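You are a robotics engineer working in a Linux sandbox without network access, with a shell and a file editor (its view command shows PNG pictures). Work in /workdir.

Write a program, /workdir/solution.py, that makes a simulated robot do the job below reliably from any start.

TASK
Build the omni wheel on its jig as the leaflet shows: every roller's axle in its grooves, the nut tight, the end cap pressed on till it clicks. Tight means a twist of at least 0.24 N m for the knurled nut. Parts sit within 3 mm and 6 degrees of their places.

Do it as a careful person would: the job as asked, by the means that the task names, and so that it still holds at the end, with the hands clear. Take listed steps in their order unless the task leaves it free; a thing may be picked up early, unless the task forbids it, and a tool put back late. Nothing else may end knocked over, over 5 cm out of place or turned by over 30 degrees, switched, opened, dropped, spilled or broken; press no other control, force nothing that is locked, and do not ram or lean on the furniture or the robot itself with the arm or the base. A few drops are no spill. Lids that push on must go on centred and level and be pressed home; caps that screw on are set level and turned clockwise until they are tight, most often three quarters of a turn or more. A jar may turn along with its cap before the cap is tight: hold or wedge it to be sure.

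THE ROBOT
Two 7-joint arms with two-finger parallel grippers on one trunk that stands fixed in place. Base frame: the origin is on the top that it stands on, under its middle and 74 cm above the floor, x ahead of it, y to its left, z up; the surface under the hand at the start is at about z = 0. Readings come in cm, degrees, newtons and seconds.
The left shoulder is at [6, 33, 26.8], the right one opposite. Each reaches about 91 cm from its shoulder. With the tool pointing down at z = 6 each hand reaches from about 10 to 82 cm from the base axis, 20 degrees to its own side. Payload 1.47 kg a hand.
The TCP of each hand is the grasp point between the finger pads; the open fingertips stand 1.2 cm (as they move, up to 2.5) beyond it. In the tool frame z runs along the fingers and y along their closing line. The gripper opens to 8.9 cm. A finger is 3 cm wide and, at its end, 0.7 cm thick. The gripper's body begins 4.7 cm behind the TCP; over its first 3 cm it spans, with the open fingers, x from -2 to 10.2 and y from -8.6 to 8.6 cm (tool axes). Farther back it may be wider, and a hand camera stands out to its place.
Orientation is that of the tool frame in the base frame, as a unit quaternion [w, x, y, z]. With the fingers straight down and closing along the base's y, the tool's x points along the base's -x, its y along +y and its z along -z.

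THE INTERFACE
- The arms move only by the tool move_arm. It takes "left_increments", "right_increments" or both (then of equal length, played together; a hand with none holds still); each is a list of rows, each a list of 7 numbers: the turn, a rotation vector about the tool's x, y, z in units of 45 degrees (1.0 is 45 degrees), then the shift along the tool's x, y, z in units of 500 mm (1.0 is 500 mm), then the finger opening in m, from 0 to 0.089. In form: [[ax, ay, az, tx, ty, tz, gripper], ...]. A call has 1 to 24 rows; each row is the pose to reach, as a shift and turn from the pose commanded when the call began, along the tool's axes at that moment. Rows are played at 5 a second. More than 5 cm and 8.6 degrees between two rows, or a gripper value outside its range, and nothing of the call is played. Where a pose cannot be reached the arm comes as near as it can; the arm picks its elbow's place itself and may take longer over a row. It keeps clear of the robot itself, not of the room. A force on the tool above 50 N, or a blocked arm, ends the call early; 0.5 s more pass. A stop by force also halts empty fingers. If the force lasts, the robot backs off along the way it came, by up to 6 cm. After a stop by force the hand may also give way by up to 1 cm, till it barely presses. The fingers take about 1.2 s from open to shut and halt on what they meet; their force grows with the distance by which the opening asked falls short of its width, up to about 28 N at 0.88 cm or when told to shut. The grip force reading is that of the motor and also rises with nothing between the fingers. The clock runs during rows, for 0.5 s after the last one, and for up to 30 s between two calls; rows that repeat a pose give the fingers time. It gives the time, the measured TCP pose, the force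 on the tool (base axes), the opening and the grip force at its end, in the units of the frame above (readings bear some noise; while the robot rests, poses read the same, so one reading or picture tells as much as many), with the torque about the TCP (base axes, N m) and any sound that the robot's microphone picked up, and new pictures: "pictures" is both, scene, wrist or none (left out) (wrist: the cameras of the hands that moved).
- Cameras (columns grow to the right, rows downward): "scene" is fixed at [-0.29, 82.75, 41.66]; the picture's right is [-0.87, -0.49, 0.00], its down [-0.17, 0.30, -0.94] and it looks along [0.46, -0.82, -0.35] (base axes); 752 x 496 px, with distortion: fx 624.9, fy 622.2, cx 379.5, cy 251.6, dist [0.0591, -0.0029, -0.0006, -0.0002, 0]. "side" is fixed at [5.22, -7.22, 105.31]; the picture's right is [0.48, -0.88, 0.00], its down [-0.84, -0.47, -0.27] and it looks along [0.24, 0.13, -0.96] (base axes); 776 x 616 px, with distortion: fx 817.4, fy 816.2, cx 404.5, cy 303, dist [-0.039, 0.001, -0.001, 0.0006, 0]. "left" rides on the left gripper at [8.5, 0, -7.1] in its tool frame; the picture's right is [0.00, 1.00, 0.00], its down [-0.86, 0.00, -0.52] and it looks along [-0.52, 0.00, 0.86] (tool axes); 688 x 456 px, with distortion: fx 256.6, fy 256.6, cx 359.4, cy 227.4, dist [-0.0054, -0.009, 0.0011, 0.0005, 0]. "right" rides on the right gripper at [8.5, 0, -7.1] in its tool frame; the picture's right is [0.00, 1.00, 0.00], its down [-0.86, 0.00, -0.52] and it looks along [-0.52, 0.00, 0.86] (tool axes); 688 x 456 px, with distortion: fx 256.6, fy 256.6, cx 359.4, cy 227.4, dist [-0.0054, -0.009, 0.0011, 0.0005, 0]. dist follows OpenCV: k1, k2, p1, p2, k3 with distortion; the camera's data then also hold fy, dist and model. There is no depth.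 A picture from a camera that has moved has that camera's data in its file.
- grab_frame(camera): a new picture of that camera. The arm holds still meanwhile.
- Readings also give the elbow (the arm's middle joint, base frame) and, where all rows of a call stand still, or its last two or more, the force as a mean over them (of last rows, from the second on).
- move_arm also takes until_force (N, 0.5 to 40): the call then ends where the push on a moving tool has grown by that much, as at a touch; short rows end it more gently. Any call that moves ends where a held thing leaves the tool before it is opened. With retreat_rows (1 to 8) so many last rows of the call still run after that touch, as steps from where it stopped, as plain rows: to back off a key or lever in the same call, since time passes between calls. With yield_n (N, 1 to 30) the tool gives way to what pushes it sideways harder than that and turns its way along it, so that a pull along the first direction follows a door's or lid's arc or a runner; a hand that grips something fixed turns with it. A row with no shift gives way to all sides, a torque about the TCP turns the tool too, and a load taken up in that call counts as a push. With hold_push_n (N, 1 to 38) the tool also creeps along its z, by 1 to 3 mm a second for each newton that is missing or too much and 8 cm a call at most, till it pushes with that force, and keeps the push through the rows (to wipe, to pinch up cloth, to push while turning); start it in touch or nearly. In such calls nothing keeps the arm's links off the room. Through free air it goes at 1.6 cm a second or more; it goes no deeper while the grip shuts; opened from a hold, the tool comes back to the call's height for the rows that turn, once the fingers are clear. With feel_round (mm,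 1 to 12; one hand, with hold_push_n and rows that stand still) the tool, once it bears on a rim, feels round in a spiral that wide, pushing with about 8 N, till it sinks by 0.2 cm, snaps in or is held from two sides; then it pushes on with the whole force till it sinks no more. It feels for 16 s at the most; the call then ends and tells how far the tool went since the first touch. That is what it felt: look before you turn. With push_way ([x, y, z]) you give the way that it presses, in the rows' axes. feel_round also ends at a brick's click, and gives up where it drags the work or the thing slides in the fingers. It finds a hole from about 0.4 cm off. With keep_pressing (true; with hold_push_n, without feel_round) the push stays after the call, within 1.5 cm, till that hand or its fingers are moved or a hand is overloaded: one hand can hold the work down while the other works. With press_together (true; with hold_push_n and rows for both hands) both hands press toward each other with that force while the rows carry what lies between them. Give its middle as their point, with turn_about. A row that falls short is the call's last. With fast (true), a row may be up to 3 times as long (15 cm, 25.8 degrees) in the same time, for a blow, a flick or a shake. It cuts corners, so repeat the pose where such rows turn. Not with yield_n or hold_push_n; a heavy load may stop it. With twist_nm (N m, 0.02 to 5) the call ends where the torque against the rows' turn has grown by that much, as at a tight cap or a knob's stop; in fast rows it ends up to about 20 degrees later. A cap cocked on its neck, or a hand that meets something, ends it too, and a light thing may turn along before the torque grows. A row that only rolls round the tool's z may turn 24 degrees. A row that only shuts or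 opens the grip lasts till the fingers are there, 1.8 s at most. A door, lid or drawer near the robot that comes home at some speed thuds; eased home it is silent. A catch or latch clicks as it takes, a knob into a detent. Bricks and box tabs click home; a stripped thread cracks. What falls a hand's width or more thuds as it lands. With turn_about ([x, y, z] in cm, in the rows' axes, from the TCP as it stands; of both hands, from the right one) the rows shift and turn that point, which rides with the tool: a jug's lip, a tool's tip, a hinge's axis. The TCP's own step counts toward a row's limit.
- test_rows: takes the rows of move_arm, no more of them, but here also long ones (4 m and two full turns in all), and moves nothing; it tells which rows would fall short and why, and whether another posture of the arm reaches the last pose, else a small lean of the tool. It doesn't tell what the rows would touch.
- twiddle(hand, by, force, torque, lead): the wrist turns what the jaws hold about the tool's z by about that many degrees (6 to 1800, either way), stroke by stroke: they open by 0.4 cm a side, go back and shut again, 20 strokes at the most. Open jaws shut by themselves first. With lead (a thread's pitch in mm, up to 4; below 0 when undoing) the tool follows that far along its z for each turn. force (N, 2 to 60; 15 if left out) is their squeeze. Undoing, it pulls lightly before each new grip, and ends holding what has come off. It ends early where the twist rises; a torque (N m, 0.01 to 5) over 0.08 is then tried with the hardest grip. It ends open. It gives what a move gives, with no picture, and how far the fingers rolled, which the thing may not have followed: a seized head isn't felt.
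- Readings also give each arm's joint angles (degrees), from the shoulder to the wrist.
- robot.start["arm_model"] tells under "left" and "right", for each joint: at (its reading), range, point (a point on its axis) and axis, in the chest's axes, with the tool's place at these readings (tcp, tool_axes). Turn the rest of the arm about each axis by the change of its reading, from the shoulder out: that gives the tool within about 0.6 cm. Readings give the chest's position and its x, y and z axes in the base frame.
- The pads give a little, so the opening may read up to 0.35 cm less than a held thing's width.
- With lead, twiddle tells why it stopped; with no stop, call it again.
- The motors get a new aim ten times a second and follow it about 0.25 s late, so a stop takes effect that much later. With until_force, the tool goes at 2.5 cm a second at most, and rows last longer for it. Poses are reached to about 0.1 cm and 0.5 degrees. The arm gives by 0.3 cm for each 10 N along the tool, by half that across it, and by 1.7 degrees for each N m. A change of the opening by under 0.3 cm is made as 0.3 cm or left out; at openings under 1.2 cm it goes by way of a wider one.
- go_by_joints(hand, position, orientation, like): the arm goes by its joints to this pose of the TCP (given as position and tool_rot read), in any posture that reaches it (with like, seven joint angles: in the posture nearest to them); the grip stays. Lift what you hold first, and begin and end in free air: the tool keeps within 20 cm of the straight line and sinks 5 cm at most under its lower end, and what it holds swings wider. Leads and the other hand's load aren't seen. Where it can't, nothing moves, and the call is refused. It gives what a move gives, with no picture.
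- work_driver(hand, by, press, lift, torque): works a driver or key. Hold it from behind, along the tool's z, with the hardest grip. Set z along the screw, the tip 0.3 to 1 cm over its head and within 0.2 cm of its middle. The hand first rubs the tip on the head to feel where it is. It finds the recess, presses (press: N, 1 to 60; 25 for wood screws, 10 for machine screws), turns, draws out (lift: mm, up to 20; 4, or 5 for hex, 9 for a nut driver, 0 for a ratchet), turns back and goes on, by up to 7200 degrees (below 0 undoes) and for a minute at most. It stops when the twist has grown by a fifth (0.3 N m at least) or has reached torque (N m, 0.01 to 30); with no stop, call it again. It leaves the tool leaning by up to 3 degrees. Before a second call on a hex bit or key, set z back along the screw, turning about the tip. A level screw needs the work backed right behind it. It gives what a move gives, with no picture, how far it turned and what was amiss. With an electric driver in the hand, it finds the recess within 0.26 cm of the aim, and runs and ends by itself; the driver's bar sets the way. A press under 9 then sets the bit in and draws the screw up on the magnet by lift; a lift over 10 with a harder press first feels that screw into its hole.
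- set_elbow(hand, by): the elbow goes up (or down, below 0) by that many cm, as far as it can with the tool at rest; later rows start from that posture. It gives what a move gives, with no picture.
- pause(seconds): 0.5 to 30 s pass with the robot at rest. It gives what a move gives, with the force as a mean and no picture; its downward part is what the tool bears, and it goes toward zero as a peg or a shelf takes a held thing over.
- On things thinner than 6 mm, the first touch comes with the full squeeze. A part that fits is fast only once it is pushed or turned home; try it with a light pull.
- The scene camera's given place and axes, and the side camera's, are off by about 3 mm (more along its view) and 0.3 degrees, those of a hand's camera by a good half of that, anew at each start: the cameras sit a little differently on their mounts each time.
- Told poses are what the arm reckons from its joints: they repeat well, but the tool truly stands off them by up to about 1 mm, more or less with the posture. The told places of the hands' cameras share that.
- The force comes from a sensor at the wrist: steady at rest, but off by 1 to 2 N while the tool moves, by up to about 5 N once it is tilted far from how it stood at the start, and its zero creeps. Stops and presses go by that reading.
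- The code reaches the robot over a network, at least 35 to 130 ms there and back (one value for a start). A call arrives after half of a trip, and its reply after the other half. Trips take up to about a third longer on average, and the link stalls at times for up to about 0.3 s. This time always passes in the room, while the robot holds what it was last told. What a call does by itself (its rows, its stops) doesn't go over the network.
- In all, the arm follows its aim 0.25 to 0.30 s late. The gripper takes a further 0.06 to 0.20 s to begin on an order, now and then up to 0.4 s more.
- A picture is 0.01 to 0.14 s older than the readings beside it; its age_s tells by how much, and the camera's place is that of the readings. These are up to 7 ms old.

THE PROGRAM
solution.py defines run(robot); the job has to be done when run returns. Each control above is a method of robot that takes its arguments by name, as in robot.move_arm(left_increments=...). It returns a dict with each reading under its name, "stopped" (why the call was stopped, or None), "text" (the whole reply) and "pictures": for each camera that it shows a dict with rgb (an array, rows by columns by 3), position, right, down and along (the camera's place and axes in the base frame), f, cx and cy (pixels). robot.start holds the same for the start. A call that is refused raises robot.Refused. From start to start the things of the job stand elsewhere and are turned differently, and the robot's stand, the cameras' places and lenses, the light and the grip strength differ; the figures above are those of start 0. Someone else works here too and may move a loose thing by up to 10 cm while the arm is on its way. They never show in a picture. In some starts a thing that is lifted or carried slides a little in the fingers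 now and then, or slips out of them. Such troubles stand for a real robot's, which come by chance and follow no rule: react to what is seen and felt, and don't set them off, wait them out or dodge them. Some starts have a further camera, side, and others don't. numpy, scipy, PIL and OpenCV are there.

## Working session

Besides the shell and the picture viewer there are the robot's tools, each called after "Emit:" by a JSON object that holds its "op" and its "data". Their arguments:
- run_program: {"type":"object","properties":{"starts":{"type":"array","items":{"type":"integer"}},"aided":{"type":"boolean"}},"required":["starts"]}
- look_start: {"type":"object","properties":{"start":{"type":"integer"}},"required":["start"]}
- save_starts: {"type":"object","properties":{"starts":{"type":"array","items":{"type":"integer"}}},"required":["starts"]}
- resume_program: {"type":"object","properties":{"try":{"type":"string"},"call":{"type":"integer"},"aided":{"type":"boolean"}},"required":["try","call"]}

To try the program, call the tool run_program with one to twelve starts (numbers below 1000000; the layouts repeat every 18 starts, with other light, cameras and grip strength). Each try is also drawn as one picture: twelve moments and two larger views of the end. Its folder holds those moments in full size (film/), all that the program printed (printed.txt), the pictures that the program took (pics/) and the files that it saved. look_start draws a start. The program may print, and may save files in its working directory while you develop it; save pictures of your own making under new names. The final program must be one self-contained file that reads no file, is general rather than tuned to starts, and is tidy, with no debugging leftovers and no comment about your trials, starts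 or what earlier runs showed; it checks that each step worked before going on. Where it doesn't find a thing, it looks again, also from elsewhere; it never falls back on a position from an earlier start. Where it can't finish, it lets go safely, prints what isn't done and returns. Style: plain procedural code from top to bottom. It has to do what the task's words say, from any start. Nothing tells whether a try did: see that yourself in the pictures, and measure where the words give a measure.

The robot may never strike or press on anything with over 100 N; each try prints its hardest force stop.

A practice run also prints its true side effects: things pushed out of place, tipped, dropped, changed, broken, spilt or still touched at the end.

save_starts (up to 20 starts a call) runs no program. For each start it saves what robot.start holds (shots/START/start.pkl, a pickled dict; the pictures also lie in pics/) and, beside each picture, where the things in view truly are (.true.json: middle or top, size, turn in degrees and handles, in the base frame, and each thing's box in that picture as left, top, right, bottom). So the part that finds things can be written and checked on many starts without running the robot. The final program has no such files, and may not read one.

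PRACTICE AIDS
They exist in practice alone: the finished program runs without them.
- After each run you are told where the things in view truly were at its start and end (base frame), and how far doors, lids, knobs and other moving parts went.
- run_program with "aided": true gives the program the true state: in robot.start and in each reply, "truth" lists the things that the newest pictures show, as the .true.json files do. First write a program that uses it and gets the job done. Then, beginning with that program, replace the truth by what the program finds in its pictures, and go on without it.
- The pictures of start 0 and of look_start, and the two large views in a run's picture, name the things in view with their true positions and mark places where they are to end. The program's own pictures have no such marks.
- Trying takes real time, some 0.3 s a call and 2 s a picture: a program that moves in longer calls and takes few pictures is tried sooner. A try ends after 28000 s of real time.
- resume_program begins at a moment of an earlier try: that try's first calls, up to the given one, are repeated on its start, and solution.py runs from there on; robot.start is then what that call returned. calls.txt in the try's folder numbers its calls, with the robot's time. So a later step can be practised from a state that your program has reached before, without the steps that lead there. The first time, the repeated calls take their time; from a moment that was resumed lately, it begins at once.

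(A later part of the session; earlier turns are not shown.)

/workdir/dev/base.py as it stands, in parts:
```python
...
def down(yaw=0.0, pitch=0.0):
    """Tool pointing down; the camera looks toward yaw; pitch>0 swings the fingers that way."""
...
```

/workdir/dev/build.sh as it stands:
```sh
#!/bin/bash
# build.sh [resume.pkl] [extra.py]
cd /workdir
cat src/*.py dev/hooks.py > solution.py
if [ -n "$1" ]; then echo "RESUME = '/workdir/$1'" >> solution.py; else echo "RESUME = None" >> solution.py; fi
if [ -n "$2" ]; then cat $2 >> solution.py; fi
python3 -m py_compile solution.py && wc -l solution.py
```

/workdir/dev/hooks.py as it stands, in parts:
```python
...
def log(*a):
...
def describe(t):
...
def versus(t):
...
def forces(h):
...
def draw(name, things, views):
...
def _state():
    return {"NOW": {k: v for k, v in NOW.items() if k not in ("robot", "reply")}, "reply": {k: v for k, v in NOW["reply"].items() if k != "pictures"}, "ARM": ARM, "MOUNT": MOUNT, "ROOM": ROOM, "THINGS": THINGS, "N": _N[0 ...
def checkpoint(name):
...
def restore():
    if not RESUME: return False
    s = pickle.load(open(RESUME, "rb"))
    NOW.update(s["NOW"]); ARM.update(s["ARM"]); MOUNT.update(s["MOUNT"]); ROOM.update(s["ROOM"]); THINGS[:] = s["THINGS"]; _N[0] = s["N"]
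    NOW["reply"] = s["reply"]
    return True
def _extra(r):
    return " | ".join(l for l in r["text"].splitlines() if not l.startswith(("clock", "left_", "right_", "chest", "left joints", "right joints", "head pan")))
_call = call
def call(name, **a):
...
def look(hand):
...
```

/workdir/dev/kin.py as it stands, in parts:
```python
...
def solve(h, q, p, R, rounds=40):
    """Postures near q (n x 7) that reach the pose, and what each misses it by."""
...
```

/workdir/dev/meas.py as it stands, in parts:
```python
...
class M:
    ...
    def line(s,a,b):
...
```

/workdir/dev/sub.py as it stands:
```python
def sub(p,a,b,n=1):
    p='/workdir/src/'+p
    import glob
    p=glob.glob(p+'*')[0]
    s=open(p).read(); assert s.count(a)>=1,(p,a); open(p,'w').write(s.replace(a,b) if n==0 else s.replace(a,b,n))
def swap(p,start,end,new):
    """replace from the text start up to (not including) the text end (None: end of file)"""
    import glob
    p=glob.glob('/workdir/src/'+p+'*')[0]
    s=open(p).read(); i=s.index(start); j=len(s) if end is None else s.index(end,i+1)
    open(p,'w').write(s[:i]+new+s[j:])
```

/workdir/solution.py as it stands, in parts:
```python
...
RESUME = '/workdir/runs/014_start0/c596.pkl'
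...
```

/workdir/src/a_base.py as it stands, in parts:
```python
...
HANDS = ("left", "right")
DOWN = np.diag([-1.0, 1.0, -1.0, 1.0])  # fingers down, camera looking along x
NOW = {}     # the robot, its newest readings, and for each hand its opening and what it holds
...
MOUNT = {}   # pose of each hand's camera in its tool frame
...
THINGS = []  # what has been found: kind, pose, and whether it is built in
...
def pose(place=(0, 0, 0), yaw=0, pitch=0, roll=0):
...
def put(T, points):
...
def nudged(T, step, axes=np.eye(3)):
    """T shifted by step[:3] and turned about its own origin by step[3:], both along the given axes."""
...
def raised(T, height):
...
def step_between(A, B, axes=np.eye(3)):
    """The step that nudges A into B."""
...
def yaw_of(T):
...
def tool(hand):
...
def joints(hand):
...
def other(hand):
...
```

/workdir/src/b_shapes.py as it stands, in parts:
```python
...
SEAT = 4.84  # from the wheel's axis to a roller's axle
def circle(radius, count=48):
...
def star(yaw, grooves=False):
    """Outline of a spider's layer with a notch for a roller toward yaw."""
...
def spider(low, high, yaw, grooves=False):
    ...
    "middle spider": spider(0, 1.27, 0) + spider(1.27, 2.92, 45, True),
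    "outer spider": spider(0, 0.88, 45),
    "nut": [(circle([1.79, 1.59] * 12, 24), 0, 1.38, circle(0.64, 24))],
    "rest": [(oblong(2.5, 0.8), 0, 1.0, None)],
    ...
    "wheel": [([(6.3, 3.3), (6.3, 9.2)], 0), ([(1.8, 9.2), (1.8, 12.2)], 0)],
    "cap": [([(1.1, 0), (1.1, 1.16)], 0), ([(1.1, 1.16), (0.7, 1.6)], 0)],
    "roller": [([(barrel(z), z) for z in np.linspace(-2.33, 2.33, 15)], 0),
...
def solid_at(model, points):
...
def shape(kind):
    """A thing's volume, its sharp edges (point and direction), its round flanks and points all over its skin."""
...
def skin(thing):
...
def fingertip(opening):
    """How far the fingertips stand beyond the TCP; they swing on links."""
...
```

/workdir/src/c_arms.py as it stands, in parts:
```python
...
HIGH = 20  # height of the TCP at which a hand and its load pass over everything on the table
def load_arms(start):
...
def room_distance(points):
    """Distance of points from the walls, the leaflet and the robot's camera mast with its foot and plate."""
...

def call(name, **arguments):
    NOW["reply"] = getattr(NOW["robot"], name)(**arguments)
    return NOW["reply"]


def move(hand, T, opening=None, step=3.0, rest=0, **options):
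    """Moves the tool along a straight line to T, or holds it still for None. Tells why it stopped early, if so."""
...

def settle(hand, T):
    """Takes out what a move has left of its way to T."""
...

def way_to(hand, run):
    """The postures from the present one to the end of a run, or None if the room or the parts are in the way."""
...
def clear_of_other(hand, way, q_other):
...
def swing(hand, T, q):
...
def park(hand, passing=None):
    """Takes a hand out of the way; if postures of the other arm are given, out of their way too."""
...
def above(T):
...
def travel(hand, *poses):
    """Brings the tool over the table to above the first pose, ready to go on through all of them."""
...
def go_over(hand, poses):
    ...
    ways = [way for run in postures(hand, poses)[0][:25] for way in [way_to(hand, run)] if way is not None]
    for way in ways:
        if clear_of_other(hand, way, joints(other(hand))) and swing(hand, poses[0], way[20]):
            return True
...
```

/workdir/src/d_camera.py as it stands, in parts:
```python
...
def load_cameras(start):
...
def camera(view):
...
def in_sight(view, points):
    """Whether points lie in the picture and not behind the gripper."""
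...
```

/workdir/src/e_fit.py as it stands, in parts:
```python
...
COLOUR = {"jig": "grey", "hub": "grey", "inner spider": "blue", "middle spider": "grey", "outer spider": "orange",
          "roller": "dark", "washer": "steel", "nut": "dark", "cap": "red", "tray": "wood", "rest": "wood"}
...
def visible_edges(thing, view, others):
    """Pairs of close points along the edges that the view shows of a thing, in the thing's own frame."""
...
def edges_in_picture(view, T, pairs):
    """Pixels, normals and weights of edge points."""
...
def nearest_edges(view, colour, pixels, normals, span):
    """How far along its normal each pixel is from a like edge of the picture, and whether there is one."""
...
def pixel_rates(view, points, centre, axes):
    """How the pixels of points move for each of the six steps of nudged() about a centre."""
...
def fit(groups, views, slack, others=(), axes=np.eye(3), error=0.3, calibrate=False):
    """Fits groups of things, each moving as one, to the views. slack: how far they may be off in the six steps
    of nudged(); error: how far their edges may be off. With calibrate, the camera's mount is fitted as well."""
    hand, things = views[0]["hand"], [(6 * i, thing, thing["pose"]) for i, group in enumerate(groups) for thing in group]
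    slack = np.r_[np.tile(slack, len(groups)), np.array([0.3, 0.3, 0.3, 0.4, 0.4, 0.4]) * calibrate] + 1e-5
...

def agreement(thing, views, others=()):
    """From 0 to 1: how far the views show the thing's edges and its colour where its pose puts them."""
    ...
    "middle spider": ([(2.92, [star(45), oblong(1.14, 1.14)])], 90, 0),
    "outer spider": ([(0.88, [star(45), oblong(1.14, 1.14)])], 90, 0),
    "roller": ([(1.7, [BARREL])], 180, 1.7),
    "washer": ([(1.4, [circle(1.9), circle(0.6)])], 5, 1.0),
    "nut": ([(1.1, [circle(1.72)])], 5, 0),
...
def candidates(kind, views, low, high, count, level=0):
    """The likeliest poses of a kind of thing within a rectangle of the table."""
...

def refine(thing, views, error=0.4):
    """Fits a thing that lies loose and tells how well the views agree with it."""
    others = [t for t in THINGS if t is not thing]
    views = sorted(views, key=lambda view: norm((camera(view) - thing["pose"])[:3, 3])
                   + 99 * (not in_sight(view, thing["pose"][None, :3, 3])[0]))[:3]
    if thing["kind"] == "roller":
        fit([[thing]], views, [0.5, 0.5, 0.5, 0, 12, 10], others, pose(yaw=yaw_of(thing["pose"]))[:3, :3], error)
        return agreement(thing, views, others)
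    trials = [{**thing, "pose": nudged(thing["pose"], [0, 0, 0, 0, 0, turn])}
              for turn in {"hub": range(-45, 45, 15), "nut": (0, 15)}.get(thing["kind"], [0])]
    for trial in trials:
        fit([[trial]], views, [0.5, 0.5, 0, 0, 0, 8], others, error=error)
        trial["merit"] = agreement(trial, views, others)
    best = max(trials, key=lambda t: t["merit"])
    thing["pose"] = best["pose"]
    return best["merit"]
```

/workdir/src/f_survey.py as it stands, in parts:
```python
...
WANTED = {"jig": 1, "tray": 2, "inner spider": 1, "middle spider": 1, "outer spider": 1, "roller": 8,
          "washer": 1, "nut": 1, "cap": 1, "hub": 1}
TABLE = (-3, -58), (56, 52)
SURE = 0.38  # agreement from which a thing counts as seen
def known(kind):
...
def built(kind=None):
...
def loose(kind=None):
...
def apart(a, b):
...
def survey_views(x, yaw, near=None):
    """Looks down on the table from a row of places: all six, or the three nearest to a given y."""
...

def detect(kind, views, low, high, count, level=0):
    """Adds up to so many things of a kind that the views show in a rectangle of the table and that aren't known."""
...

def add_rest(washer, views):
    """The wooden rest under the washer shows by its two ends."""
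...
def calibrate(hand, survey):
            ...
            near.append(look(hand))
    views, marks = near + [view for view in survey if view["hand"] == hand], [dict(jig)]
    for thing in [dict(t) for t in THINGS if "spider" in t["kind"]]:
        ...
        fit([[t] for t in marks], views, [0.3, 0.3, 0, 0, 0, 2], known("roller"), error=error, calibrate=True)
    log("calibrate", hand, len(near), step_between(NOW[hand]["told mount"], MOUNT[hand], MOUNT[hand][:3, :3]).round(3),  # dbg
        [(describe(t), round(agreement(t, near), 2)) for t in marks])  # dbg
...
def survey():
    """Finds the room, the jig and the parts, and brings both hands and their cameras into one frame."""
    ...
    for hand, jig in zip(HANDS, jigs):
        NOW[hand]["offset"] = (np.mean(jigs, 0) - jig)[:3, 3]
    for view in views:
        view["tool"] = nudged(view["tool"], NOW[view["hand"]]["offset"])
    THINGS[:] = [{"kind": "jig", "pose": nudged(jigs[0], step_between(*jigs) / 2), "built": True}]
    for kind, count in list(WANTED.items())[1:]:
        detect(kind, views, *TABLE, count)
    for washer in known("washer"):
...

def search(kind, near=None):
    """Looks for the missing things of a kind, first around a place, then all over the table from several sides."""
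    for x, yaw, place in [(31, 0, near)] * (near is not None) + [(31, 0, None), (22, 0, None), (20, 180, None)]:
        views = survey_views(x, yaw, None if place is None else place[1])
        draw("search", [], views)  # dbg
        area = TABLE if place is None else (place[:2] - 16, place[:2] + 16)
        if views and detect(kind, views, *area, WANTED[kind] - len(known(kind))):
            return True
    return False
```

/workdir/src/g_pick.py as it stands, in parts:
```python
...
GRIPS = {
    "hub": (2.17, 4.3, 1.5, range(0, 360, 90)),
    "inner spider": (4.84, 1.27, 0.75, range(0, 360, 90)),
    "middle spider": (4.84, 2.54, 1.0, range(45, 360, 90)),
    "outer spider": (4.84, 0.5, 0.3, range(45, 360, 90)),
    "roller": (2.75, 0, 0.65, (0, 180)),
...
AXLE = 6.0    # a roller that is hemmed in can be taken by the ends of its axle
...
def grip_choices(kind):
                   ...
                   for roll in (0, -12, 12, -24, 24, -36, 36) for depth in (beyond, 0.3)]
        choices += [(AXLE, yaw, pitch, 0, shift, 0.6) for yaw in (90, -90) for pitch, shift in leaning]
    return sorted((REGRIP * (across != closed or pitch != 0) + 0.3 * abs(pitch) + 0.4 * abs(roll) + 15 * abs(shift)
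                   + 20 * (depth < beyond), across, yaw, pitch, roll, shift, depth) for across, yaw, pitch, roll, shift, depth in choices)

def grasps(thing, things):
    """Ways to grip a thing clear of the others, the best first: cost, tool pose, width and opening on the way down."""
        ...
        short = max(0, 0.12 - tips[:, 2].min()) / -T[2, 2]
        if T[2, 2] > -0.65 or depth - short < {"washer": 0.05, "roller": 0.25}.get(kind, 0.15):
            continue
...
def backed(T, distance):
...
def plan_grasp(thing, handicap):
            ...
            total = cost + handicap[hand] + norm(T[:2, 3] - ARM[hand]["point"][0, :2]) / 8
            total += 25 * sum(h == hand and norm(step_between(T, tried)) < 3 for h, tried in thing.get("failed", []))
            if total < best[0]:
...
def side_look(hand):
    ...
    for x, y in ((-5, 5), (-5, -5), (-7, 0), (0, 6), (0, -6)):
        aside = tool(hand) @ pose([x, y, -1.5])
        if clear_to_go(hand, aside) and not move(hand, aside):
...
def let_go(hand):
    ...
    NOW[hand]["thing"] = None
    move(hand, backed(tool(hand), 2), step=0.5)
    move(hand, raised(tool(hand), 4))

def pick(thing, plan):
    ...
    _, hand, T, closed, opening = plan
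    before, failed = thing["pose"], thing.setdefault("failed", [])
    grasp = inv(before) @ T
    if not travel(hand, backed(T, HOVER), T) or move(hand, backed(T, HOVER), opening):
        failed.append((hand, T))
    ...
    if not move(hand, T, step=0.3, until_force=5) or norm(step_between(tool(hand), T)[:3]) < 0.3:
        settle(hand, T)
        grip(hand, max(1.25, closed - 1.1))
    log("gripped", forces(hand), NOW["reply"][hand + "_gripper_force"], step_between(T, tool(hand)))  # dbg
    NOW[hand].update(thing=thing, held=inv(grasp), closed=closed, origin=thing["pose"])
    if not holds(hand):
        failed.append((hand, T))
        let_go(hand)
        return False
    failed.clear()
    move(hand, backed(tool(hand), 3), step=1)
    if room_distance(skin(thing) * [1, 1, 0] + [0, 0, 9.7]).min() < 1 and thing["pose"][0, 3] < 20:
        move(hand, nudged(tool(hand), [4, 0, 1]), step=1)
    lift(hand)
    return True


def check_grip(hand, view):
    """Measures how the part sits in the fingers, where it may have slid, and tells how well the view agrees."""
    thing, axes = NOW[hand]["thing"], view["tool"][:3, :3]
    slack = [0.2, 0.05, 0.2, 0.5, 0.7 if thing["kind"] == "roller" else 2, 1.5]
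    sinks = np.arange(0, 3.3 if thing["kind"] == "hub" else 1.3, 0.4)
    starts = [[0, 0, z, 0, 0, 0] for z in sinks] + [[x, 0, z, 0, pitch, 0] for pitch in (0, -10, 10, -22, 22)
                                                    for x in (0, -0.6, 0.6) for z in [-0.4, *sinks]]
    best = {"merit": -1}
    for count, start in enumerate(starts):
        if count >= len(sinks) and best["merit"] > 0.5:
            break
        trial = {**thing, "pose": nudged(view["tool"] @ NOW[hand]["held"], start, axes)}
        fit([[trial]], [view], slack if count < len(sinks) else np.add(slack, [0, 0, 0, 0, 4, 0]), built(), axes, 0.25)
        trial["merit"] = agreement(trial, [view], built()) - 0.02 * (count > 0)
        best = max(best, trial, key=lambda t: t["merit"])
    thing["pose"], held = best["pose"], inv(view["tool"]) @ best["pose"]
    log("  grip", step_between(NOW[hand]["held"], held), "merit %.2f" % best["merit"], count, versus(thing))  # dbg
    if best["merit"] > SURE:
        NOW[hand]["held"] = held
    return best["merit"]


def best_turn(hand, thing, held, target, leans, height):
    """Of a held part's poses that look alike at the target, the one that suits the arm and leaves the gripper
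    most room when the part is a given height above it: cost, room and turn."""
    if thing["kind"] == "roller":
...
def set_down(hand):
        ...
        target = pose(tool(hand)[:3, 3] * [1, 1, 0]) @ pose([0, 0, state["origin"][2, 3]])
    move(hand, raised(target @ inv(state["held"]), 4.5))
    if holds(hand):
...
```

```bash
cd /workdir && rm -rf /tmp/src_bak2 && cp -r src /tmp/src_bak2 && cat > /tmp/e.py <<'E'
exec(open('/workdir/dev/sub.py').read())
# ---- arms: commanded pose
swap('c_arms','def move(hand','def way_to','''def aimed(hand):
    return NOW[hand]["aim"]


def note_aim(hand, T):
    """Keeps the pose that the arm has been sent to: rows count from it, and the measured pose scatters round it."""
    miss = step_between(T, tool(hand))
    log("      aim", hand, miss) if 0.14 < norm(miss[:3]) else None  # dbg
    NOW[hand]["aim"] = T if norm(miss[:3]) < 0.25 and norm(miss[3:]) < 1.5 else tool(hand)


def move(hand, T, opening=None, step=3.0, rest=0, **options):
    """Moves the tool along a straight line to T, or holds it still for None. Tells why it stopped early, if so."""
    if opening is not None:
        NOW[hand]["opening"] = opening
    while True:
        here = aimed(hand)
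        way = np.zeros(6) if T is None else step_between(here, T, here[:3, :3])
        count = max(1, math.ceil(max(norm(way[:3]) / step, norm(way[3:]) / 7)))
        shares = np.minimum(1, np.arange(1, count + rest + 1) / count)[:24]
        rows = [[*(way[3:] * s / 45), *(way[:3] * s / 50), NOW[hand]["opening"] / 100] for s in shares]
        stopped = call("move_arm", **{hand + "_increments": np.array(rows).tolist()}, **options)["stopped"]
        share = put(inv(here), tool(hand)[:3, 3]) @ way[:3] / (way[:3] @ way[:3] + 1e-9) if stopped else shares[-1]
        on_line = "hold_push_n" not in options and (not stopped or "row's line" in stopped)
        note_aim(hand, nudged(here, share * way, here[:3, :3]) if on_line else tool(hand))
        if stopped or count <= 24 or norm(step_between(here, tool(hand))) < 1:
            return stopped


def grip(hand, opening):
    move(hand, None, opening, rest=2)


def lift(hand):
    if aimed(hand)[2, 3] < HIGH - 0.5:
        move(hand, above(aimed(hand)))


''')
sub('c_arms','''        return False
    return norm(step_between(tool(hand), T)[:3]) < 1''','''        return False
    note_aim(hand, T)
    return norm(step_between(tool(hand), T)[:3]) < 1''')
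swap('c_arms','''    for way in ways:
        if clear_of_other''',None,'''    clear = [way for way in ways if clear_of_other(hand, way, joints(other(hand)))]
    if any(swing(hand, poses[0], way[20]) for way in clear[:4]):
        return True
    log("go over: making room", hand, len(ways), len(clear))  # dbg
    return any(park(other(hand), way) and swing(hand, poses[0], way[20]) for way in ways[:5])


''')
# ---- shapes
sub('b_shapes','spider(0, 0.88, 45)','spider(0, 0.9, 45)')
sub('b_shapes','[(circle([1.79, 1.59] * 12, 24), 0, 1.38, circle(0.64, 24))]','[(circle([1.77, 1.58] * 12, 24), 0, 1.39, circle(0.61, 24))]')
sub('b_shapes','[([(1.1, 0), (1.1, 1.16)], 0), ([(1.1, 1.16), (0.7, 1.6)], 0)]','[([(1.09, 0), (1.09, 1.16)], 0), ([(1.09, 1.16), (0.7, 1.59)], 0)]')
# ---- fit: rigid groups
swap('e_fit','    hand, things = views[0]','def agreement','''    hand, starts = views[0]["hand"], [group[0]["pose"] for group in groups]
    members = [(i, thing, inv(starts[i]) @ thing["pose"]) for i, group in enumerate(groups) for thing in group]
    mount, others = NOW[hand]["told mount"] if calibrate else MOUNT[hand], [*others, *itertools.chain(*groups)]
    slack = np.r_[np.tile(slack, len(groups)), np.array([0.3, 0.3, 0.3, 0.4, 0.4, 0.4]) * calibrate] + 1e-5
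    steps = np.array([np.zeros(6)] * len(groups) + [step_between(mount, MOUNT[hand], mount[:3, :3])])
    for stage, share in enumerate([1, 1, 0.7, 0.5, 0.3, 0.2, 0, 0]):
        if stage in (0, 4):
            sights = [(i, thing, view, visible_edges(thing, view, others)) for i, thing, _ in members for view in views]
        H, g = np.diag(slack ** -2), -steps.ravel() / slack ** 2
        for i, thing, view, pairs in sights:
            if pairs.shape[1] < 8:
                continue
            eye, T, points = camera(view), thing["pose"], put(thing["pose"], pairs[0])
            span = max(1.6, share * error * view["lens"]["f"] / norm(T[:3, 3] - eye[:3, 3]))
            pixels, normals, weight = edges_in_picture(view, T, pairs)
            miss, found = nearest_edges(view, COLOUR[thing["kind"]], pixels, normals, span)
            J = np.zeros((len(miss), *steps.shape))
            J[:, i] = np.einsum("nk,nkj->nj", normals, pixel_rates(view, points, groups[i][0]["pose"][:3, 3], axes))
            if calibrate:
                J[:, -1] = -np.einsum("nk,nkj->nj", normals, pixel_rates(view, points, eye[:3, 3], eye[:3, :3]))
            J = J.reshape(len(miss), -1)
            weight = weight * found / (1 + (miss / (span / 3)) ** 2) / math.sqrt(1 + weight.sum() / 10) / 0.35 ** 2
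            H, g = H + J.T @ (J * weight[:, None]), g + J.T @ (miss * weight)
        steps += np.linalg.solve(H, g).reshape(-1, 6)
        for i, thing, relative in members:
            thing["pose"] = nudged(starts[i], steps[i], axes) @ relative
        MOUNT[hand] = nudged(mount, steps[-1], mount[:3, :3])


''')
sub('e_fit','([(0.88, [star(45)','([(0.9, [star(45)')
sub('e_fit','''"washer": ([(1.4, [circle(1.9), circle(0.6)])], 5, 1.0),''','''"washer": ([(0.4, [circle(1.9), circle(0.6)])], 5, 0),''')
swap('e_fit','def refine(',None,'''def refine(thing, views, error=0.4):
    """Fits a thing that lies loose and tells how well the views agree with it."""
    others = [t for t in THINGS if t is not thing]
    views = sorted(views, key=lambda view: norm((camera(view) - thing["pose"])[:3, 3])
                   + 99 * (not in_sight(view, thing["pose"][None, :3, 3])[0]))[:3]
    if thing["kind"] == "roller":
        fit([[thing]], views, [0.5, 0.5, 0.5, 0, 12, 10], others, pose(yaw=yaw_of(thing["pose"]))[:3, :3], error)
        return agreement(thing, views, others)

    def trial(T, slack, error, doubt):
        copy = {**thing, "pose": T}
        fit([[copy]], views, slack, others, error=error)
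        return agreement(copy, views, others) - doubt, copy["pose"]

    turns = {"hub": range(-45, 45, 15), "nut": (0, 15)}.get(thing["kind"], [0])
    best = max([trial(thing["pose"] @ pose(yaw=turn), [0.5, 0.5, 0, 0, 0, 8], error, 0) for turn in turns], key=lambda t: t[0])
    if len(views) > 1 and thing["kind"] in GRIPS and (best[0] < 0.6 or best[1][2, 3] > 1.2):  # it may lie on something
        best = max(best, trial(best[1], [0.5, 0.5, 0.6, 7, 7, 8], 0.6, 0.08 * (best[1][2, 3] < 1.2)), key=lambda t: t[0])
    thing["pose"] = best[1]
    return best[0]


''')
# ---- survey
swap('f_survey','def detect(','def add_rest','''def is_new(thing):
    """Whether a thing can be where it seems to be, and isn't one that is known already."""
    points = skin(thing)[:500]
    inside = sum(solid_at(shape(t["kind"]), put(inv(t["pose"] @ shape(t["kind"])["frame"]), points)).mean() for t in built())
    return (inside < 0.25 and room_distance(thing["pose"][:3, 3]) > 0
            and all(norm((thing["pose"] - t["pose"])[:3, 3]) > 1.6 for t in known(thing["kind"])))


def detect(kind, views, low, high, levels=None):
    """Adds the missing things of a kind that the views show in a rectangle, on the table or at the given levels."""
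    before, levels = len(THINGS), levels or ([0, 1.0] if kind == "washer" else [0])
    found = [thing for level in levels for thing in candidates(kind, views, low, high, WANTED[kind] + 2, level)]
    for thing in sorted(found, key=lambda t: -t["score"])[:WANTED[kind] + 4]:
        if len(known(kind)) < WANTED[kind] and is_new(thing):
            merit = refine(thing, views)
            log("detect", kind, describe(thing), "score %.2f merit %.2f" % (thing["score"], merit))  # dbg
            if merit > SURE and is_new(thing):
                THINGS.append(thing)
    return len(THINGS) > before


''')
swap('f_survey','    views, marks = near +','    log("calibrate"','''    views, marks = near + [view for view in survey if view["hand"] == hand], [dict(thing) for thing in THINGS]
    for error in (1.0, 0.5, 0.25, 0.12):
        fit([[t] for t in marks], views, [0.4, 0.4, 0, 0, 0, 3], error=error, calibrate=True)
        marks[1:] = [t for t in marks[1:] if error > 0.3 or agreement(t, views) > 0.3]
''')
sub('f_survey','''        NOW[hand]["offset"] = (np.mean(jigs, 0) - jig)[:3, 3]
''','''        NOW[hand]["offset"] = (np.mean(jigs, 0) - jig)[:3, 3]
        note_aim(hand, nudged(aimed(hand), NOW[hand]["offset"]))
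''')
sub('f_survey','''    for kind, count in list(WANTED.items())[1:]:
        detect(kind, views, *TABLE, count)''','''    for kind in list(WANTED)[1:]:
        detect(kind, views, *TABLE)''')
swap('f_survey','def search(',None,'''def search(kind, near=None):
    """Looks for the missing things of a kind: around a place, all over the table from several sides, on the wheel."""
    middle, top = built()[0]["pose"][:2, 3], max(skin(thing)[:, 2].max() for thing in built())
    for x, yaw, place in [(31, 0, near)] * (near is not None) + [(31, 0, None), (22, 0, None), (20, 180, None)]:
        views = survey_views(x, yaw, None if place is None else place[1])
        draw("search", [], views)  # dbg
        area = TABLE if place is None else (place[:2] - 16, place[:2] + 16)
        if views and (detect(kind, views, *area) or detect(kind, views, middle - 8, middle + 8, [*np.arange(0.8, top, 0.9)])):
            return True
    return False


''')
# ---- pick
sub('g_pick','''        choices += [(AXLE, yaw''','''        choices += [(closed, yaw, pitch, roll, shift, depth) for yaw in yaws for pitch in (0, -15, 15)
                    for roll in (0, -12, 12) for shift in (0, -1.25, 1.25) for depth in (0.3, 0, -0.3)]
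        choices += [(AXLE, yaw''')
swap('g_pick','    return sorted((REGRIP','def grasps','''    return sorted((REGRIP * (across != closed or pitch != 0 or abs(shift) > 1 or depth < 0.2) + 0.3 * abs(pitch) + 0.4 * abs(roll)
                   + 15 * abs(shift) + 60 * max(0, beyond - depth) * (kind == "roller"), across, yaw, pitch, roll, shift, depth)
                  for across, yaw, pitch, roll, shift, depth in set(choices))


''')
sub('g_pick','''depth - short < {"washer": 0.05, "roller": 0.25}.get(kind, 0.15):''','''depth - short < {"washer": 0.05, "roller": min(0.25, depth)}.get(kind, 0.15):''')
sub('g_pick','aside = tool(hand) @ pose','aside = aimed(hand) @ pose')
sub('g_pick','''    move(hand, backed(tool(hand), 2), step=0.5)
    move(hand, raised(tool(hand), 4))''','''    move(hand, backed(aimed(hand), 2), step=0.5)
    move(hand, raised(aimed(hand), 4))


def check_load(hand):
    """Whether the hand still has its part; if not, looks for the part, first below the hand."""
    thing = NOW[hand]["thing"]
    if holds(hand):
        return True
    thing["pose"], NOW[hand]["thing"] = tool(hand), None
    find_again(thing)
    return False''')
swap('g_pick','''        settle(hand, T)
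''','def best_turn','''        grip(hand, max(1.25, closed - 1.1))
    log("gripped", forces(hand), NOW["reply"][hand + "_gripper_force"], step_between(T, tool(hand)))  # dbg
    reached = nudged(T, step_between(T, tool(hand), T[:3, :3]) * [1, 0, 1, 0, 1, 0], T[:3, :3])
    NOW[hand].update(thing=thing, held=inv(reached) @ thing["pose"], closed=closed, origin=thing["pose"])
    failed.append((hand, T))
    if not holds(hand):
        let_go(hand)
        return False
    move(hand, backed(aimed(hand), 3), step=1)
    if room_distance(skin(thing) * [1, 1, 0] + [0, 0, 9.7]).min() < 1 and thing["pose"][0, 3] < 20:
        move(hand, nudged(aimed(hand), [4, 0, 1]), step=1)  # out from under the plate on the mast
    lift(hand)
    return check_load(hand)


def check_grip(hand, view):
    """Measures how the part sits in the fingers, where it may have slid, and tells how well the view agrees."""
    thing, axes = NOW[hand]["thing"], view["tool"][:3, :3]
    turns = [0.5, 0.7 if thing["kind"] == "roller" else 2, 1.5]
    sinks = np.arange(0.3, 3.3 if thing["kind"] == "hub" else 1.3, 0.4)
    guesses = [([0, 0, 0], [0.07, 0.05, 0.03, *turns], 0)] + [([0, 0, z], [0.04, 0.05, 0.3, *turns], 0.03) for z in sinks]
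    guesses += [([x, 0, z, 0, pitch, 0], [0.2, 0.05, 0.2, 0.5, 6, 1.5], 0.07)
                for pitch in (0, -10, 10, -22, 22) for x in (0, -0.6, 0.6) for z in [-0.4, 0, *sinks[1:]]]
    best = {"merit": -1}
    for count, (start, slack, doubt) in enumerate(guesses):
        if count > len(sinks) and best["merit"] > 0.5:
            break
        trial = {**thing, "pose": nudged(view["tool"] @ NOW[hand]["held"], start, axes)}
        fit([[trial]], [view], slack, built(), axes, 0.25)
        trial["merit"] = agreement(trial, [view], built()) - doubt
        trial["count"] = count  # dbg
        best = max(best, trial, key=lambda t: t["merit"])
    thing["pose"], held = best["pose"], inv(view["tool"]) @ best["pose"]
    log("  grip", step_between(NOW[hand]["held"], held), "merit %.2f" % best["merit"], best["count"], versus(thing))  # dbg
    if best["merit"] > SURE:
        NOW[hand]["held"] = held
    return best["merit"]


''')
swap('g_pick','''    move(hand, raised(target @ inv(state["held"]), 4.5))''',None,'''    move(hand, raised(target @ inv(state["held"]), 4.5), until_force=8)
    if not check_load(hand):
        return
    view = look(hand)
    check_grip(hand, view)
    draw("aside", [thing], [view])  # dbg
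    if not move(hand, raised(target @ inv(state["held"]), 0.7), step=0.4, until_force=5):
        move(hand, raised(target @ inv(state["held"]), -0.5), step=0.08, until_force=3)
    log("  set down", step_between(target, tool(hand) @ state["held"]), forces(hand))  # dbg
    thing.update(pose=target, failed=[], hard=False)
    let_go(hand)


''')
E
python3 /tmp/e.py
cat > src/h_place.py <<'E'
# ---------------------------------------------------------------- building in

STUD_TOP = 11.87
# Height of each part when built in, height above that at which it first meets the wheel, and at which it is let go.
STACK = {"hub": (2.8, 1.35, 0), "inner spider": (3.4, 5.29, 1.3), "middle spider": (5.07, 3.62, 0),
         "outer spider": (8.0, 0.69, 0), "washer": (8.9, 2.97, 0.4), "nut": (9.3, 2.57, 1.4), "cap": (11.0, 0.87, 0),
         "roller": (None, 1.1, 0)}


def seat(kind, slot):
    """Where a part belongs, from the jig and the parts built in so far."""
    if kind == "roller":
        spider_kind, turn, axle = ("inner spider", 0, 1.45) if slot < 4 else ("middle spider", 45, 2.72)
        return built(spider_kind)[0]["pose"] @ pose(yaw=turn + 90 * slot) @ pose([SEAT, 0, axle], 90)
    return pose([*built()[0]["pose"][:2, 3], STACK[kind][0]], yaw_of(top_layer()[0]["pose"]))


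def top_layer():
    """The uppermost of jig, hub and spiders, and what lies on it."""
    parts = built()
    return parts[max(i for i, thing in enumerate(parts) if thing["kind"] in ("jig", "hub") or "spider" in thing["kind"]):]


def check_wheel(views):
    """Measures where the wheel stands as seen from this posture of the arm; hub and spiders have some play."""
    before = [built()[0]["pose"], top_layer()[0]["pose"]]  # dbg
    fit([built()], views, [0.1, 0.1, 0, 0, 0, 0.1], THINGS, error=0.2)
    if built("hub"):
        fit([built()[1:]], views, [0, 0, 0, 0, 0, 1.5], THINGS, error=0.3)
    if built("inner spider") and not built("outer spider"):
        fit([top_layer()], views, [0.04, 0.04, 0, 0, 0, 1], THINGS, error=0.15)
    log("  wheel", step_between(before[0], built()[0]["pose"])[[0, 1, 5]], "top", step_between(before[1], top_layer()[0]["pose"])[[0, 1, 5]], versus(top_layer()[0]))  # dbg


def downward(hand):
    return (tool(hand)[:3, :3].T @ [0, 0, -1]).tolist()


def push(hand, force=6):
    move(hand, None, rest=7, hold_push_n=force, push_way=downward(hand))


def wiggle(hand):
    """Turns and shifts the held part a very little to and fro while it presses down."""
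    axes, rows = tool(hand)[:3, :3], []
    for phase in np.radians(np.arange(0, 1080, 45)):
        size = min(1, phase / 3, (6 * np.pi - 0.78 - phase) / 3)
        turn, shift = [0, 0, 1.6 * size * math.sin(phase * 2 / 3)], 0.1 * size * np.array([math.cos(phase), math.sin(phase), 0])
        rows.append([*(turn @ axes / 45), *(shift @ axes / 50), NOW[hand]["opening"] / 100])
    call("move_arm", **{hand + "_increments": np.array(rows).tolist()}, hold_push_n=5, push_way=downward(hand))
    note_aim(hand, tool(hand))


def feel(hand, force=8):
    move(hand, None, rest=3, hold_push_n=force, feel_round=3, push_way=downward(hand))


def load_height(hand):
    return (tool(hand) @ NOW[hand]["held"])[2, 3]


def lower_in(hand, entry, bottom, margin):
    """Lowers the held part past the height at which it meets the wheel to the bottom, working it past what it catches on."""
    remedies = [feel, push] * 2 if NOW[hand]["thing"]["kind"] in ("nut", "washer") else [push, wiggle, feel] * 2
    for _ in range(12):
        height = load_height(hand)
        slow = height > entry - 0.3 or height < bottom + 1.5
        goal = bottom - 0.15 if height < bottom + 1.8 else entry - 0.6 if slow else bottom + 1.2
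        stopped = move(hand, raised(aimed(hand), goal - height), step=0.08 if slow else 0.25, until_force=4 if slow else 6)
        log("  lowered to %.2f" % (load_height(hand) - bottom), bool(stopped), forces(hand))  # dbg
        if stopped and load_height(hand) > bottom + margin and holds(hand):
            view = look(hand)
            check_grip(hand, view)
            draw("caught", [NOW[hand]["thing"]] + built(), [view])  # dbg
        if load_height(hand) < bottom + margin or not holds(hand) or (stopped and not remedies):
            break
        if stopped:
            name = remedies[0].__name__  # dbg
            remedies.pop(0)(hand)
            log("  %s to %.2f" % (name, load_height(hand) - bottom), forces(hand))  # dbg
    return holds(hand) and load_height(hand) < bottom + margin


def turn_in_seat(hand, thing, held, slot):
    """How a part held thus is best turned in its seat, or None if the hand can't put it in."""
    kind = thing["kind"]
    cost, gap, turn = best_turn(hand, thing, held, seat(kind, slot), (24, 32) if slot < 4 else (14, 22), STACK[kind][2])
    log("  turn in seat", hand, kind, slot, "cost %.0f gap %.2f" % (cost, gap))  # dbg
    if kind == "roller":
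        firm = abs(held[0, 3]) < 1.1 and held[2, 3] < fingertip(GRIPS[kind][0]) - 0.08
        return turn if cost < 200 and firm and abs(held[1, 0]) < 0.5 and gap > -0.05 else None
    return turn if cost < 200 and -held[2, 2] > 0.99 else None


def line_up(hand, slot):
    """Brings the held part just over its seat, correcting by sight on the way. Gives its turn in the seat, or None."""
    thing = NOW[hand]["thing"]
    kind = thing["kind"]
    bottom, entry, _ = STACK[kind]

    def aim(height):
        return raised(seat(kind, slot) @ turn @ inv(NOW[hand]["held"]), height)

    turn = turn_in_seat(hand, thing, NOW[hand]["held"], slot)
    if turn is None or not travel(hand, aim(0)):
        return None
    clear = entry + 3.5 if kind in ("roller", "hub") else STUD_TOP + 1.5 - bottom
    for height in (clear, entry + 0.6):
        if not holds(hand) or move(hand, aim(height), step=2 if height == clear else 0.5, until_force=8):
            return None
        view = look(hand)
        merit = check_grip(hand, view)
        check_wheel([view])
        draw("insert", [thing] + built(), [view])  # dbg
        if merit < SURE:
            return None
        move(hand, aim(height))
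    move(hand, aim(entry + 0.3))
    log("  miss", step_between(tool(hand), aim(entry + 0.3)))  # dbg
    return turn


def miss_from_seat(thing, target, views):
    """Fits a part at or somewhat over its seat: how far it is off, and how well the views agree."""
    axes, trials = pose(yaw=yaw_of(target))[:3, :3], []
    for height in (0, 0.4, 0.8, 1.2):
        trial = {**thing, "pose": raised(target, height)}
        if thing["kind"] == "nut":
            trial["pose"] = max([trial["pose"] @ pose(yaw=yaw) for yaw in range(0, 30, 6)],
                                key=lambda T: agreement({**thing, "pose": T}, views, built()))
        others = [t for t in THINGS if t is not thing]
        fit([[trial]], views, [0.2, 0.2, 0.3, 0 if thing["kind"] == "roller" else 2, 2, 3], others, axes, 0.3)
        trials.append((agreement(trial, views, others) - 0.05 * (height > 0), trial["pose"]))
    merit, thing["pose"] = max(trials, key=lambda t: t[0])
    return step_between(target, thing["pose"], axes), merit


def check_seat(thing, target, views):
    """Looks whether a part that has been let go lies in its seat; if not, it counts as loose where it is seen."""
    miss, merit = miss_from_seat(thing, target, views)
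    log("  placed", miss, "merit %.2f" % merit, versus(thing))  # dbg
    draw("placed", [thing] + built(), views)  # dbg
    x, y, z, roll, pitch, yaw = abs(miss)
    if thing["kind"] == "roller":
        seated = x < 0.45 and y + 2.7 * math.radians(yaw) < 0.24 and z < 0.25 and pitch < 6
    else:
        seated = max(x, y, z) < 0.27 and max(roll, pitch) < (3 if "spider" in thing["kind"] else 6)
    forget(thing)
    if merit > SURE:
        T = nudged(target, [0, 0, 0, 0, 0, miss[5] * (thing["kind"] != "roller")]) if seated else thing["pose"]
        THINGS.append({"kind": thing["kind"], "pose": T, "built": seated, "step": thing["step"]})
    log("NOTE not seated") if not (seated and merit > SURE) else None  # dbg
    return seated and merit > SURE


def look_at_wheel(hand):
    views = [look(hand)] + side_look(hand)
    check_wheel(views)
    return views


def check_rollers(hand):
    """Looks again at the rollers of the top layer, one of which may have left its grooves."""
    for thing in top_layer()[1:]:
        T = pose(seat(*thing["step"])[:3, 3], yaw_of(seat(*thing["step"])) + 90) @ pose([0, 0, 9]) @ DOWN
        if thing["kind"] == "roller" and any(travel(hand, T @ pose(yaw=turn)) and not move(hand, T @ pose(yaw=turn))
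                                             for turn in (0, 90, -90, 180)):
            views = look_at_wheel(hand)
            check_seat(thing, seat(*thing["step"]), views)


E
cat > src/i_finish.py <<'E'
def screw_down(hand, thing):
    """Runs the nut, which has been started on the stud, down and tightens it. Tells whether it is seen to be down."""
    axis = seat("nut", 0)[:3, 3] * [1, 1, 0] + [0, 0, 9.9 + fingertip(3.2)]
    T = pose(axis, yaw_of(aimed(hand) @ DOWN)) @ DOWN
    grip(hand, 4.8)
    NOW[hand]["thing"] = None
    for attempt in range(3):
        move(hand, raised(T, max(0, aimed(hand)[2, 3] - T[2, 3])))
        move(hand, T, step=0.3, until_force=6)
        stopped = None
        for turn in [-360] * (attempt > 0) + [900] * 5:
            stopped = call("twiddle", hand=hand, by=turn, force=15, torque=0.35 if turn > 0 else 0.8,
                           lead=math.copysign(1.5, turn))["stopped"]
            note_aim(hand, tool(hand))
            log("  twiddled", turn, stopped, forces(hand))  # dbg
            if stopped and turn > 0:
                break
        grip(hand, 4.8)
        T = pose(axis, yaw_of(aimed(hand) @ DOWN)) @ DOWN
        move(hand, raised(T, 5))
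        views = look_at_wheel(hand)
        miss, merit = miss_from_seat(thing, seat("nut", 0), views)
        log("  nut", miss, "merit %.2f" % merit, versus(thing))  # dbg
        if merit < SURE or norm(miss[:2]) > 0.5:
            forget(thing)
            return False
        if "rose to the torque" in str(stopped) and miss[2] < 0.27:
            return check_seat(thing, seat("nut", 0), views)
    raise RuntimeError("the nut is on the stud but doesn't run down tight")


def press_on(hand):
    """Presses the held cap onto the stud till it clicks."""
    NOW["heard"] = ""
    move(hand, raised(aimed(hand), -1.0), step=0.08, until_force=3)
    for press, force in ((feel, 14), (push, 20), (feel, 26)):
        if holds(hand) and not clicked():
            press(hand, force)
            log("  pressed", force, "%.2f" % (load_height(hand) - STACK["cap"][0]), forces(hand))  # dbg
    return clicked()


def clicked():
    return "snap" in NOW["heard"] or "click" in NOW["heard"]


def build_in(hand, step):
    """Puts the held part into the wheel; if it won't go in, puts it down on the table."""
    thing, (kind, slot) = NOW[hand]["thing"], step
    _, entry, release = STACK[kind]
    thing["step"], stuck = step, 0
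    for _ in range(3):
        turn = line_up(hand, slot)
        if turn is None:
            break
        checkpoint("over_" + kind) if kind in ("nut", "cap") else None  # dbg
        target = seat(kind, slot) @ turn
        if press_on(hand) if kind == "cap" else lower_in(hand, target[2, 3] + entry, target[2, 3] + release,
                                                         0.5 if kind == "hub" else 0.24):
            thing["pose"] = target
            if kind == "nut":
                return screw_down(hand, thing)
            let_go(hand)
            views = look_at_wheel(hand)
            return check_seat(thing, seat(kind, slot) @ turn, views)
        stuck += 1
        lift(hand)
    lift(hand)
    if check_load(hand):
        set_down(hand)
    if stuck > 1 and "spider" in kind:
        check_rollers(hand)
    return False


E
cat > src/z_run.py <<'E'
# ---------------------------------------------------------------- the job

ORDER = [("hub", 0), ("inner spider", 0), *[("roller", k) for k in range(4)], ("middle spider", 0),
         *[("roller", k) for k in range(4, 8)], ("outer spider", 0), ("washer", 0), ("nut", 0), ("cap", 0)]


def in_the_way(thing):
    """Whether a loose part would lie on or under the wheel, or so near to it that it could hardly be gripped."""
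    wheel = finished_wheel()
    if thing["kind"] == "hub" or apart(thing, wheel) > 17:
        return False
    if norm(skin(thing)[:, :2] - wheel["pose"][:2, 3], axis=1).min() < 6.7:
        return True
    fixed = [t for t in THINGS if t["kind"] not in GRIPS]
    with_wheel, without = [min([way[0] for way in grasps(thing, things)], default=200) for things in (fixed + [wheel], fixed)]
    log("in the way?", thing["kind"], describe(thing), round(with_wheel), round(without))  # dbg
    return with_wheel > without + 20


def take_one(things, handicap):
    """Picks up whichever of the things is easiest to get at. Gives the hand that has it, or None."""
    plans = []
    for thing in sorted(things, key=lambda t: apart(t, built()[0]) + 50 * t.get("hard", 0)):
        plans.append((plan_grasp(thing, handicap), thing))
        thing["hard"] = plans[-1][0][0] > 35
        if not thing["hard"]:
            break
    plan, thing = min(plans, key=lambda option: option[0][0])
    return plan[1] if plan[1] and pick(thing, plan) else None


def clear_the_jig():
    """Moves the parts that are in the wheel's way to free spots of the table."""
    for _ in range(12):
        for thing in loose():
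            if "in the way" not in thing:
                thing["in the way"] = in_the_way(thing)
        things = [thing for thing in loose() if thing["in the way"] and len(thing.get("failed", [])) < 5]
        if not things:
            break
        hand = take_one(things, dict.fromkeys(HANDS, 0))
        if hand:
            NOW[hand]["thing"]["in the way"] = False
            set_down(hand)
        checkpoint("aside")  # dbg


def try_step(step):
    """One attempt to fetch a part and build it in, with the hand that can put it in if both reach it."""
    kind, slot = step
    closed, height, beyond, yaws = GRIPS[kind]
    plain = inv(pose([0, 0, height], yaws[0]) @ DOWN @ pose([0, 0, beyond - fingertip(closed)]))
    handicap = {hand: 2 * REGRIP * (turn_in_seat(hand, {"kind": kind}, plain, slot) is None) for hand in HANDS}
    hand = take_one(loose(kind), handicap)
    if hand:
        build_in(hand, step)


def steps_left():
    return [step for step in ORDER if step not in [thing.get("step") for thing in built()]]


def build_wheel():
    attempts = dict.fromkeys(ORDER, 0)
    while steps_left():
        step = steps_left()[0]
        checkpoint("step%d" % len(built()))  # dbg
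        attempts[step] += 1
        if attempts[step] > 12:
            raise RuntimeError(f"the {step[0]} could not be built in")
        for kind in GRIPS:
            if len(known(kind)) < WANTED[kind] and not search(kind) and not loose(step[0]):
                raise RuntimeError(f"a {kind} is not to be found")
        clear_the_jig()
        if loose(step[0]):
            try_step(step)


def run(robot):
    NOW.update(robot=robot, reply=robot.start, heard="")
    for hand in HANDS:
        NOW[hand] = {"opening": 8.9, "offset": np.zeros(3), "thing": None}
        note_aim(hand, tool(hand))
    load_arms(robot.start)
    load_cameras(robot.start) if not RESUME else None
    try:
        restore() or survey()
        log([(t["kind"], describe(t)) for t in THINGS])  # dbg
        build_wheel()
    except (RuntimeError, robot.Refused) as trouble:
        print("Stopped:", trouble)
    for hand in HANDS:
        if holds(hand):
            set_down(hand)
        park(hand)
    print("Not built in: " + ", ".join(kind for kind, _ in steps_left()) if steps_left() else "The wheel is built.")
E
python3 - <<'E'
exec(open('/workdir/dev/sub.py').read())
sub('c_arms','''**arguments)
    return NOW["reply"]''','''**arguments)
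    NOW["heard"] += "".join(line for line in NOW["reply"]["text"].splitlines() if line.startswith("heard"))
    return NOW["reply"]''')
p='/workdir/dev/hooks.py'; s=open(p).read()
s=s.replace('''    NOW["reply"] = s["reply"]
    return True''','''    NOW["reply"] = s["reply"]
    for h in HANDS: NOW[h].setdefault("aim", tool(h))
    for t, step in zip(built()[1:], ORDER): t.setdefault("step", step)
    return True''').replace('''"reply")}, "reply"''','''"reply", "heard")}, "reply"''')
open(p,'w').write(s)
E
dev/build.sh runs/011_start11/c377.pkl; grep -n "checkpoint" runs/011_start11/log.txt | tail -12; cat dev/t8.py | head -30
```

```text
1574 solution.py
131:[246 t396 r346] checkpoint step7
148:[278 t443 r384] checkpoint step8
171:[312 t500 r429] checkpoint step9
185:[345 t549 r469] checkpoint step9
203:[377 t590 r506] checkpoint step10
206:[377 t590 r508] checkpoint step10
209:[377 t590 r509] checkpoint step10
212:[377 t590 r511] checkpoint step10
215:[377 t590 r513] checkpoint step10
218:[377 t590 r515] checkpoint step10
221:[377 t590 r517] checkpoint step10
224:[377 t590 r518] checkpoint step10
from lib import *
import lib
lib.log=lambda *a: None
for f in SURVEYS:
    views,truth=load_survey(f)
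    measure_room(views)
    jig=candidates('jig',views,*TABLE,1)[0]; jig['built']=True
    THINGS[:]=[jig]+[t for t in truth if t['kind'] in list(GRIPS)+['rest']]
    detect('tray',views,*TABLE,2)
    out=[]
    for t in loose():
        w=in_the_way(t); p=plan_grasp(t,{'left':0,'right':0})
        if w or p[0]>35: out.append('%s(%.0f,%.0f)%s%.0f'%(t['kind'][:5],*t['pose'][:2,3],'W' if w else ':',p[0]))
    ins=[]
    for kind,slot in ORDER:
        closed, height, beyond, yaws = GRIPS[kind]
        plain = inv(pose([0, 0, height], yaws[0]) @ DOWN @ pose([0, 0, beyond - fingertip(closed)]))
        THINGS[:]=[t for t in THINGS if t.get('built')]
        ins.append(''.join(h[0] for h in HANDS if turn_in_seat(h,{'kind':kind},plain,slot) is not None) or 'XX')
        THINGS.append({'kind':kind,'pose':seat(kind,slot),'built':True})
    print(int(f.split('start')[1].split('/')[0])%18,jig['pose'][:2,3].round(),' '.join(out),'|',' '.join(i for i in ins),flush=True)
```

```bash
cd /workdir && cat > /tmp/e.py <<'E'
exec(open('/workdir/dev/sub.py').read())
sub('z_run','''not search(kind) and not loose(step[0]):
                raise RuntimeError(f"a {kind} is not to be found")''','''not search(kind) and kind == step[0] and not loose(kind):
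                raise RuntimeError(f"the {kind} is not to be found")''')
sub('z_run','''        things = [thing for thing in loose() if thing["in the way"] and len(thing.get("failed", [])) < 5]''','''        things = [thing for thing in loose() if thing["in the way"] and thing.get("tries", 0) < 5]''')
sub('z_run','''    return plan[1] if plan[1] and pick''','''    thing["tries"] = thing.get("tries", 0) + 1
    return plan[1] if plan[1] and pick''')
sub('g_pick','for h, tried in thing.get("failed", []))','for h, tried in TRIED)')
sub('g_pick','''    before, failed = thing["pose"], thing.setdefault("failed", [])
    grasp = inv(before) @ T
''','''    before, grasp = thing["pose"], inv(thing["pose"]) @ T
''')
sub('g_pick','''        failed.append((hand, T))
        return False''','''        TRIED.append((hand, T))
        return False''')
sub('g_pick','    failed.append((hand, T))','    TRIED.append((hand, T))')
sub('g_pick','thing.update(pose=target, failed=[], hard=False)','thing.update(pose=target, tries=0, hard=False)')
sub('a_base','''built in

''','''built in
TRIED = []   # grips that have been tried: hand and tool pose

''')
E
python3 /tmp/e.py; dev/build.sh runs/011_start11/c377.pkl
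```

```text
1575 solution.py
```

Emit:
{"op": "resume_program", "data": {"try": "011_start11", "call": 377, "aided": true}}

```text
start 11: the program ran to its end; ended at 1114 s after 221 calls; force stops 0; side effects: none; picture: runs/016_start11/film.png
truly, at the start (base frame, cm): drive hub middle [43.6, 15.7, 4.5], turned -79.0 degrees; inner spider middle [14.2, -3.7, 0.8], turned -156.0 degrees; middle spider middle [38.8, -10.1, 1.5], turned -77.0 degrees; outer spider middle [23.1, -26.1, 0.5], turned 169.0 degrees; clamp washer middle [43.6, 23.5, 1.2], turned -100.0 degrees; roller middle [18.5, 7.9, 1.4], turned 95.0 degrees; roller middle [24.5, 24.4, 1.9], turned 127.0 degrees; roller middle [21.7, 13.5, 1.4], turned -112.0 degrees; roller middle [43.0, 7.0, 1.4], turned -4.0 degrees; roller middle [34.1, 34.6, 2.0], turned -94.0 degrees; roller middle [33.1, 24.1, 1.9], turned -147.0 degrees; roller middle [26.7, -4.1, 1.4], turned 164.0 degrees; roller middle [5.5, 13.6, 1.4], turned 0.0 degrees; knurled nut middle [41.8, 33.8, 0.7], turned -116.0 degrees; end cap middle [32.6, 15.0, 0.8], turned -143.0 degrees; leaflet middle [58.4, 5.5, 13.3], turned -90.0 degrees
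truly, at the end (base frame, cm): drive hub middle [29.0, 5.5, 7.3], turned -92.0 degrees; inner spider middle [29.0, 5.5, 4.2], turned -93.0 degrees; middle spider middle [29.0, 5.5, 6.5], turned -3.0 degrees; outer spider middle [29.0, 5.5, 8.4], turned 177.0 degrees; clamp washer middle [29.1, 5.5, 9.1], turned -103.0 degrees; roller middle [24.2, 5.8, 4.9], turned 177.0 degrees; roller middle [32.3, 1.9, 7.8], turned -49.0 degrees; roller middle [28.8, 0.6, 4.9], turned 87.0 degrees; roller middle [33.9, 5.3, 4.9], turned -3.0 degrees; roller middle [25.4, 2.3, 7.8], turned -138.0 degrees; roller middle [32.7, 8.7, 7.8], turned -138.0 degrees; roller middle [29.3, 10.3, 4.9], turned -93.0 degrees; roller middle [25.7, 9.1, 7.8], turned -48.0 degrees; knurled nut middle [29.0, 5.5, 10.0], turned 174.0 degrees; end cap middle [29.0, 5.5, 11.8], turned -147.0 degrees; roller holder middle [33.6, 27.8, 1.1], turned -94.0 degrees
The wheel is built.
```

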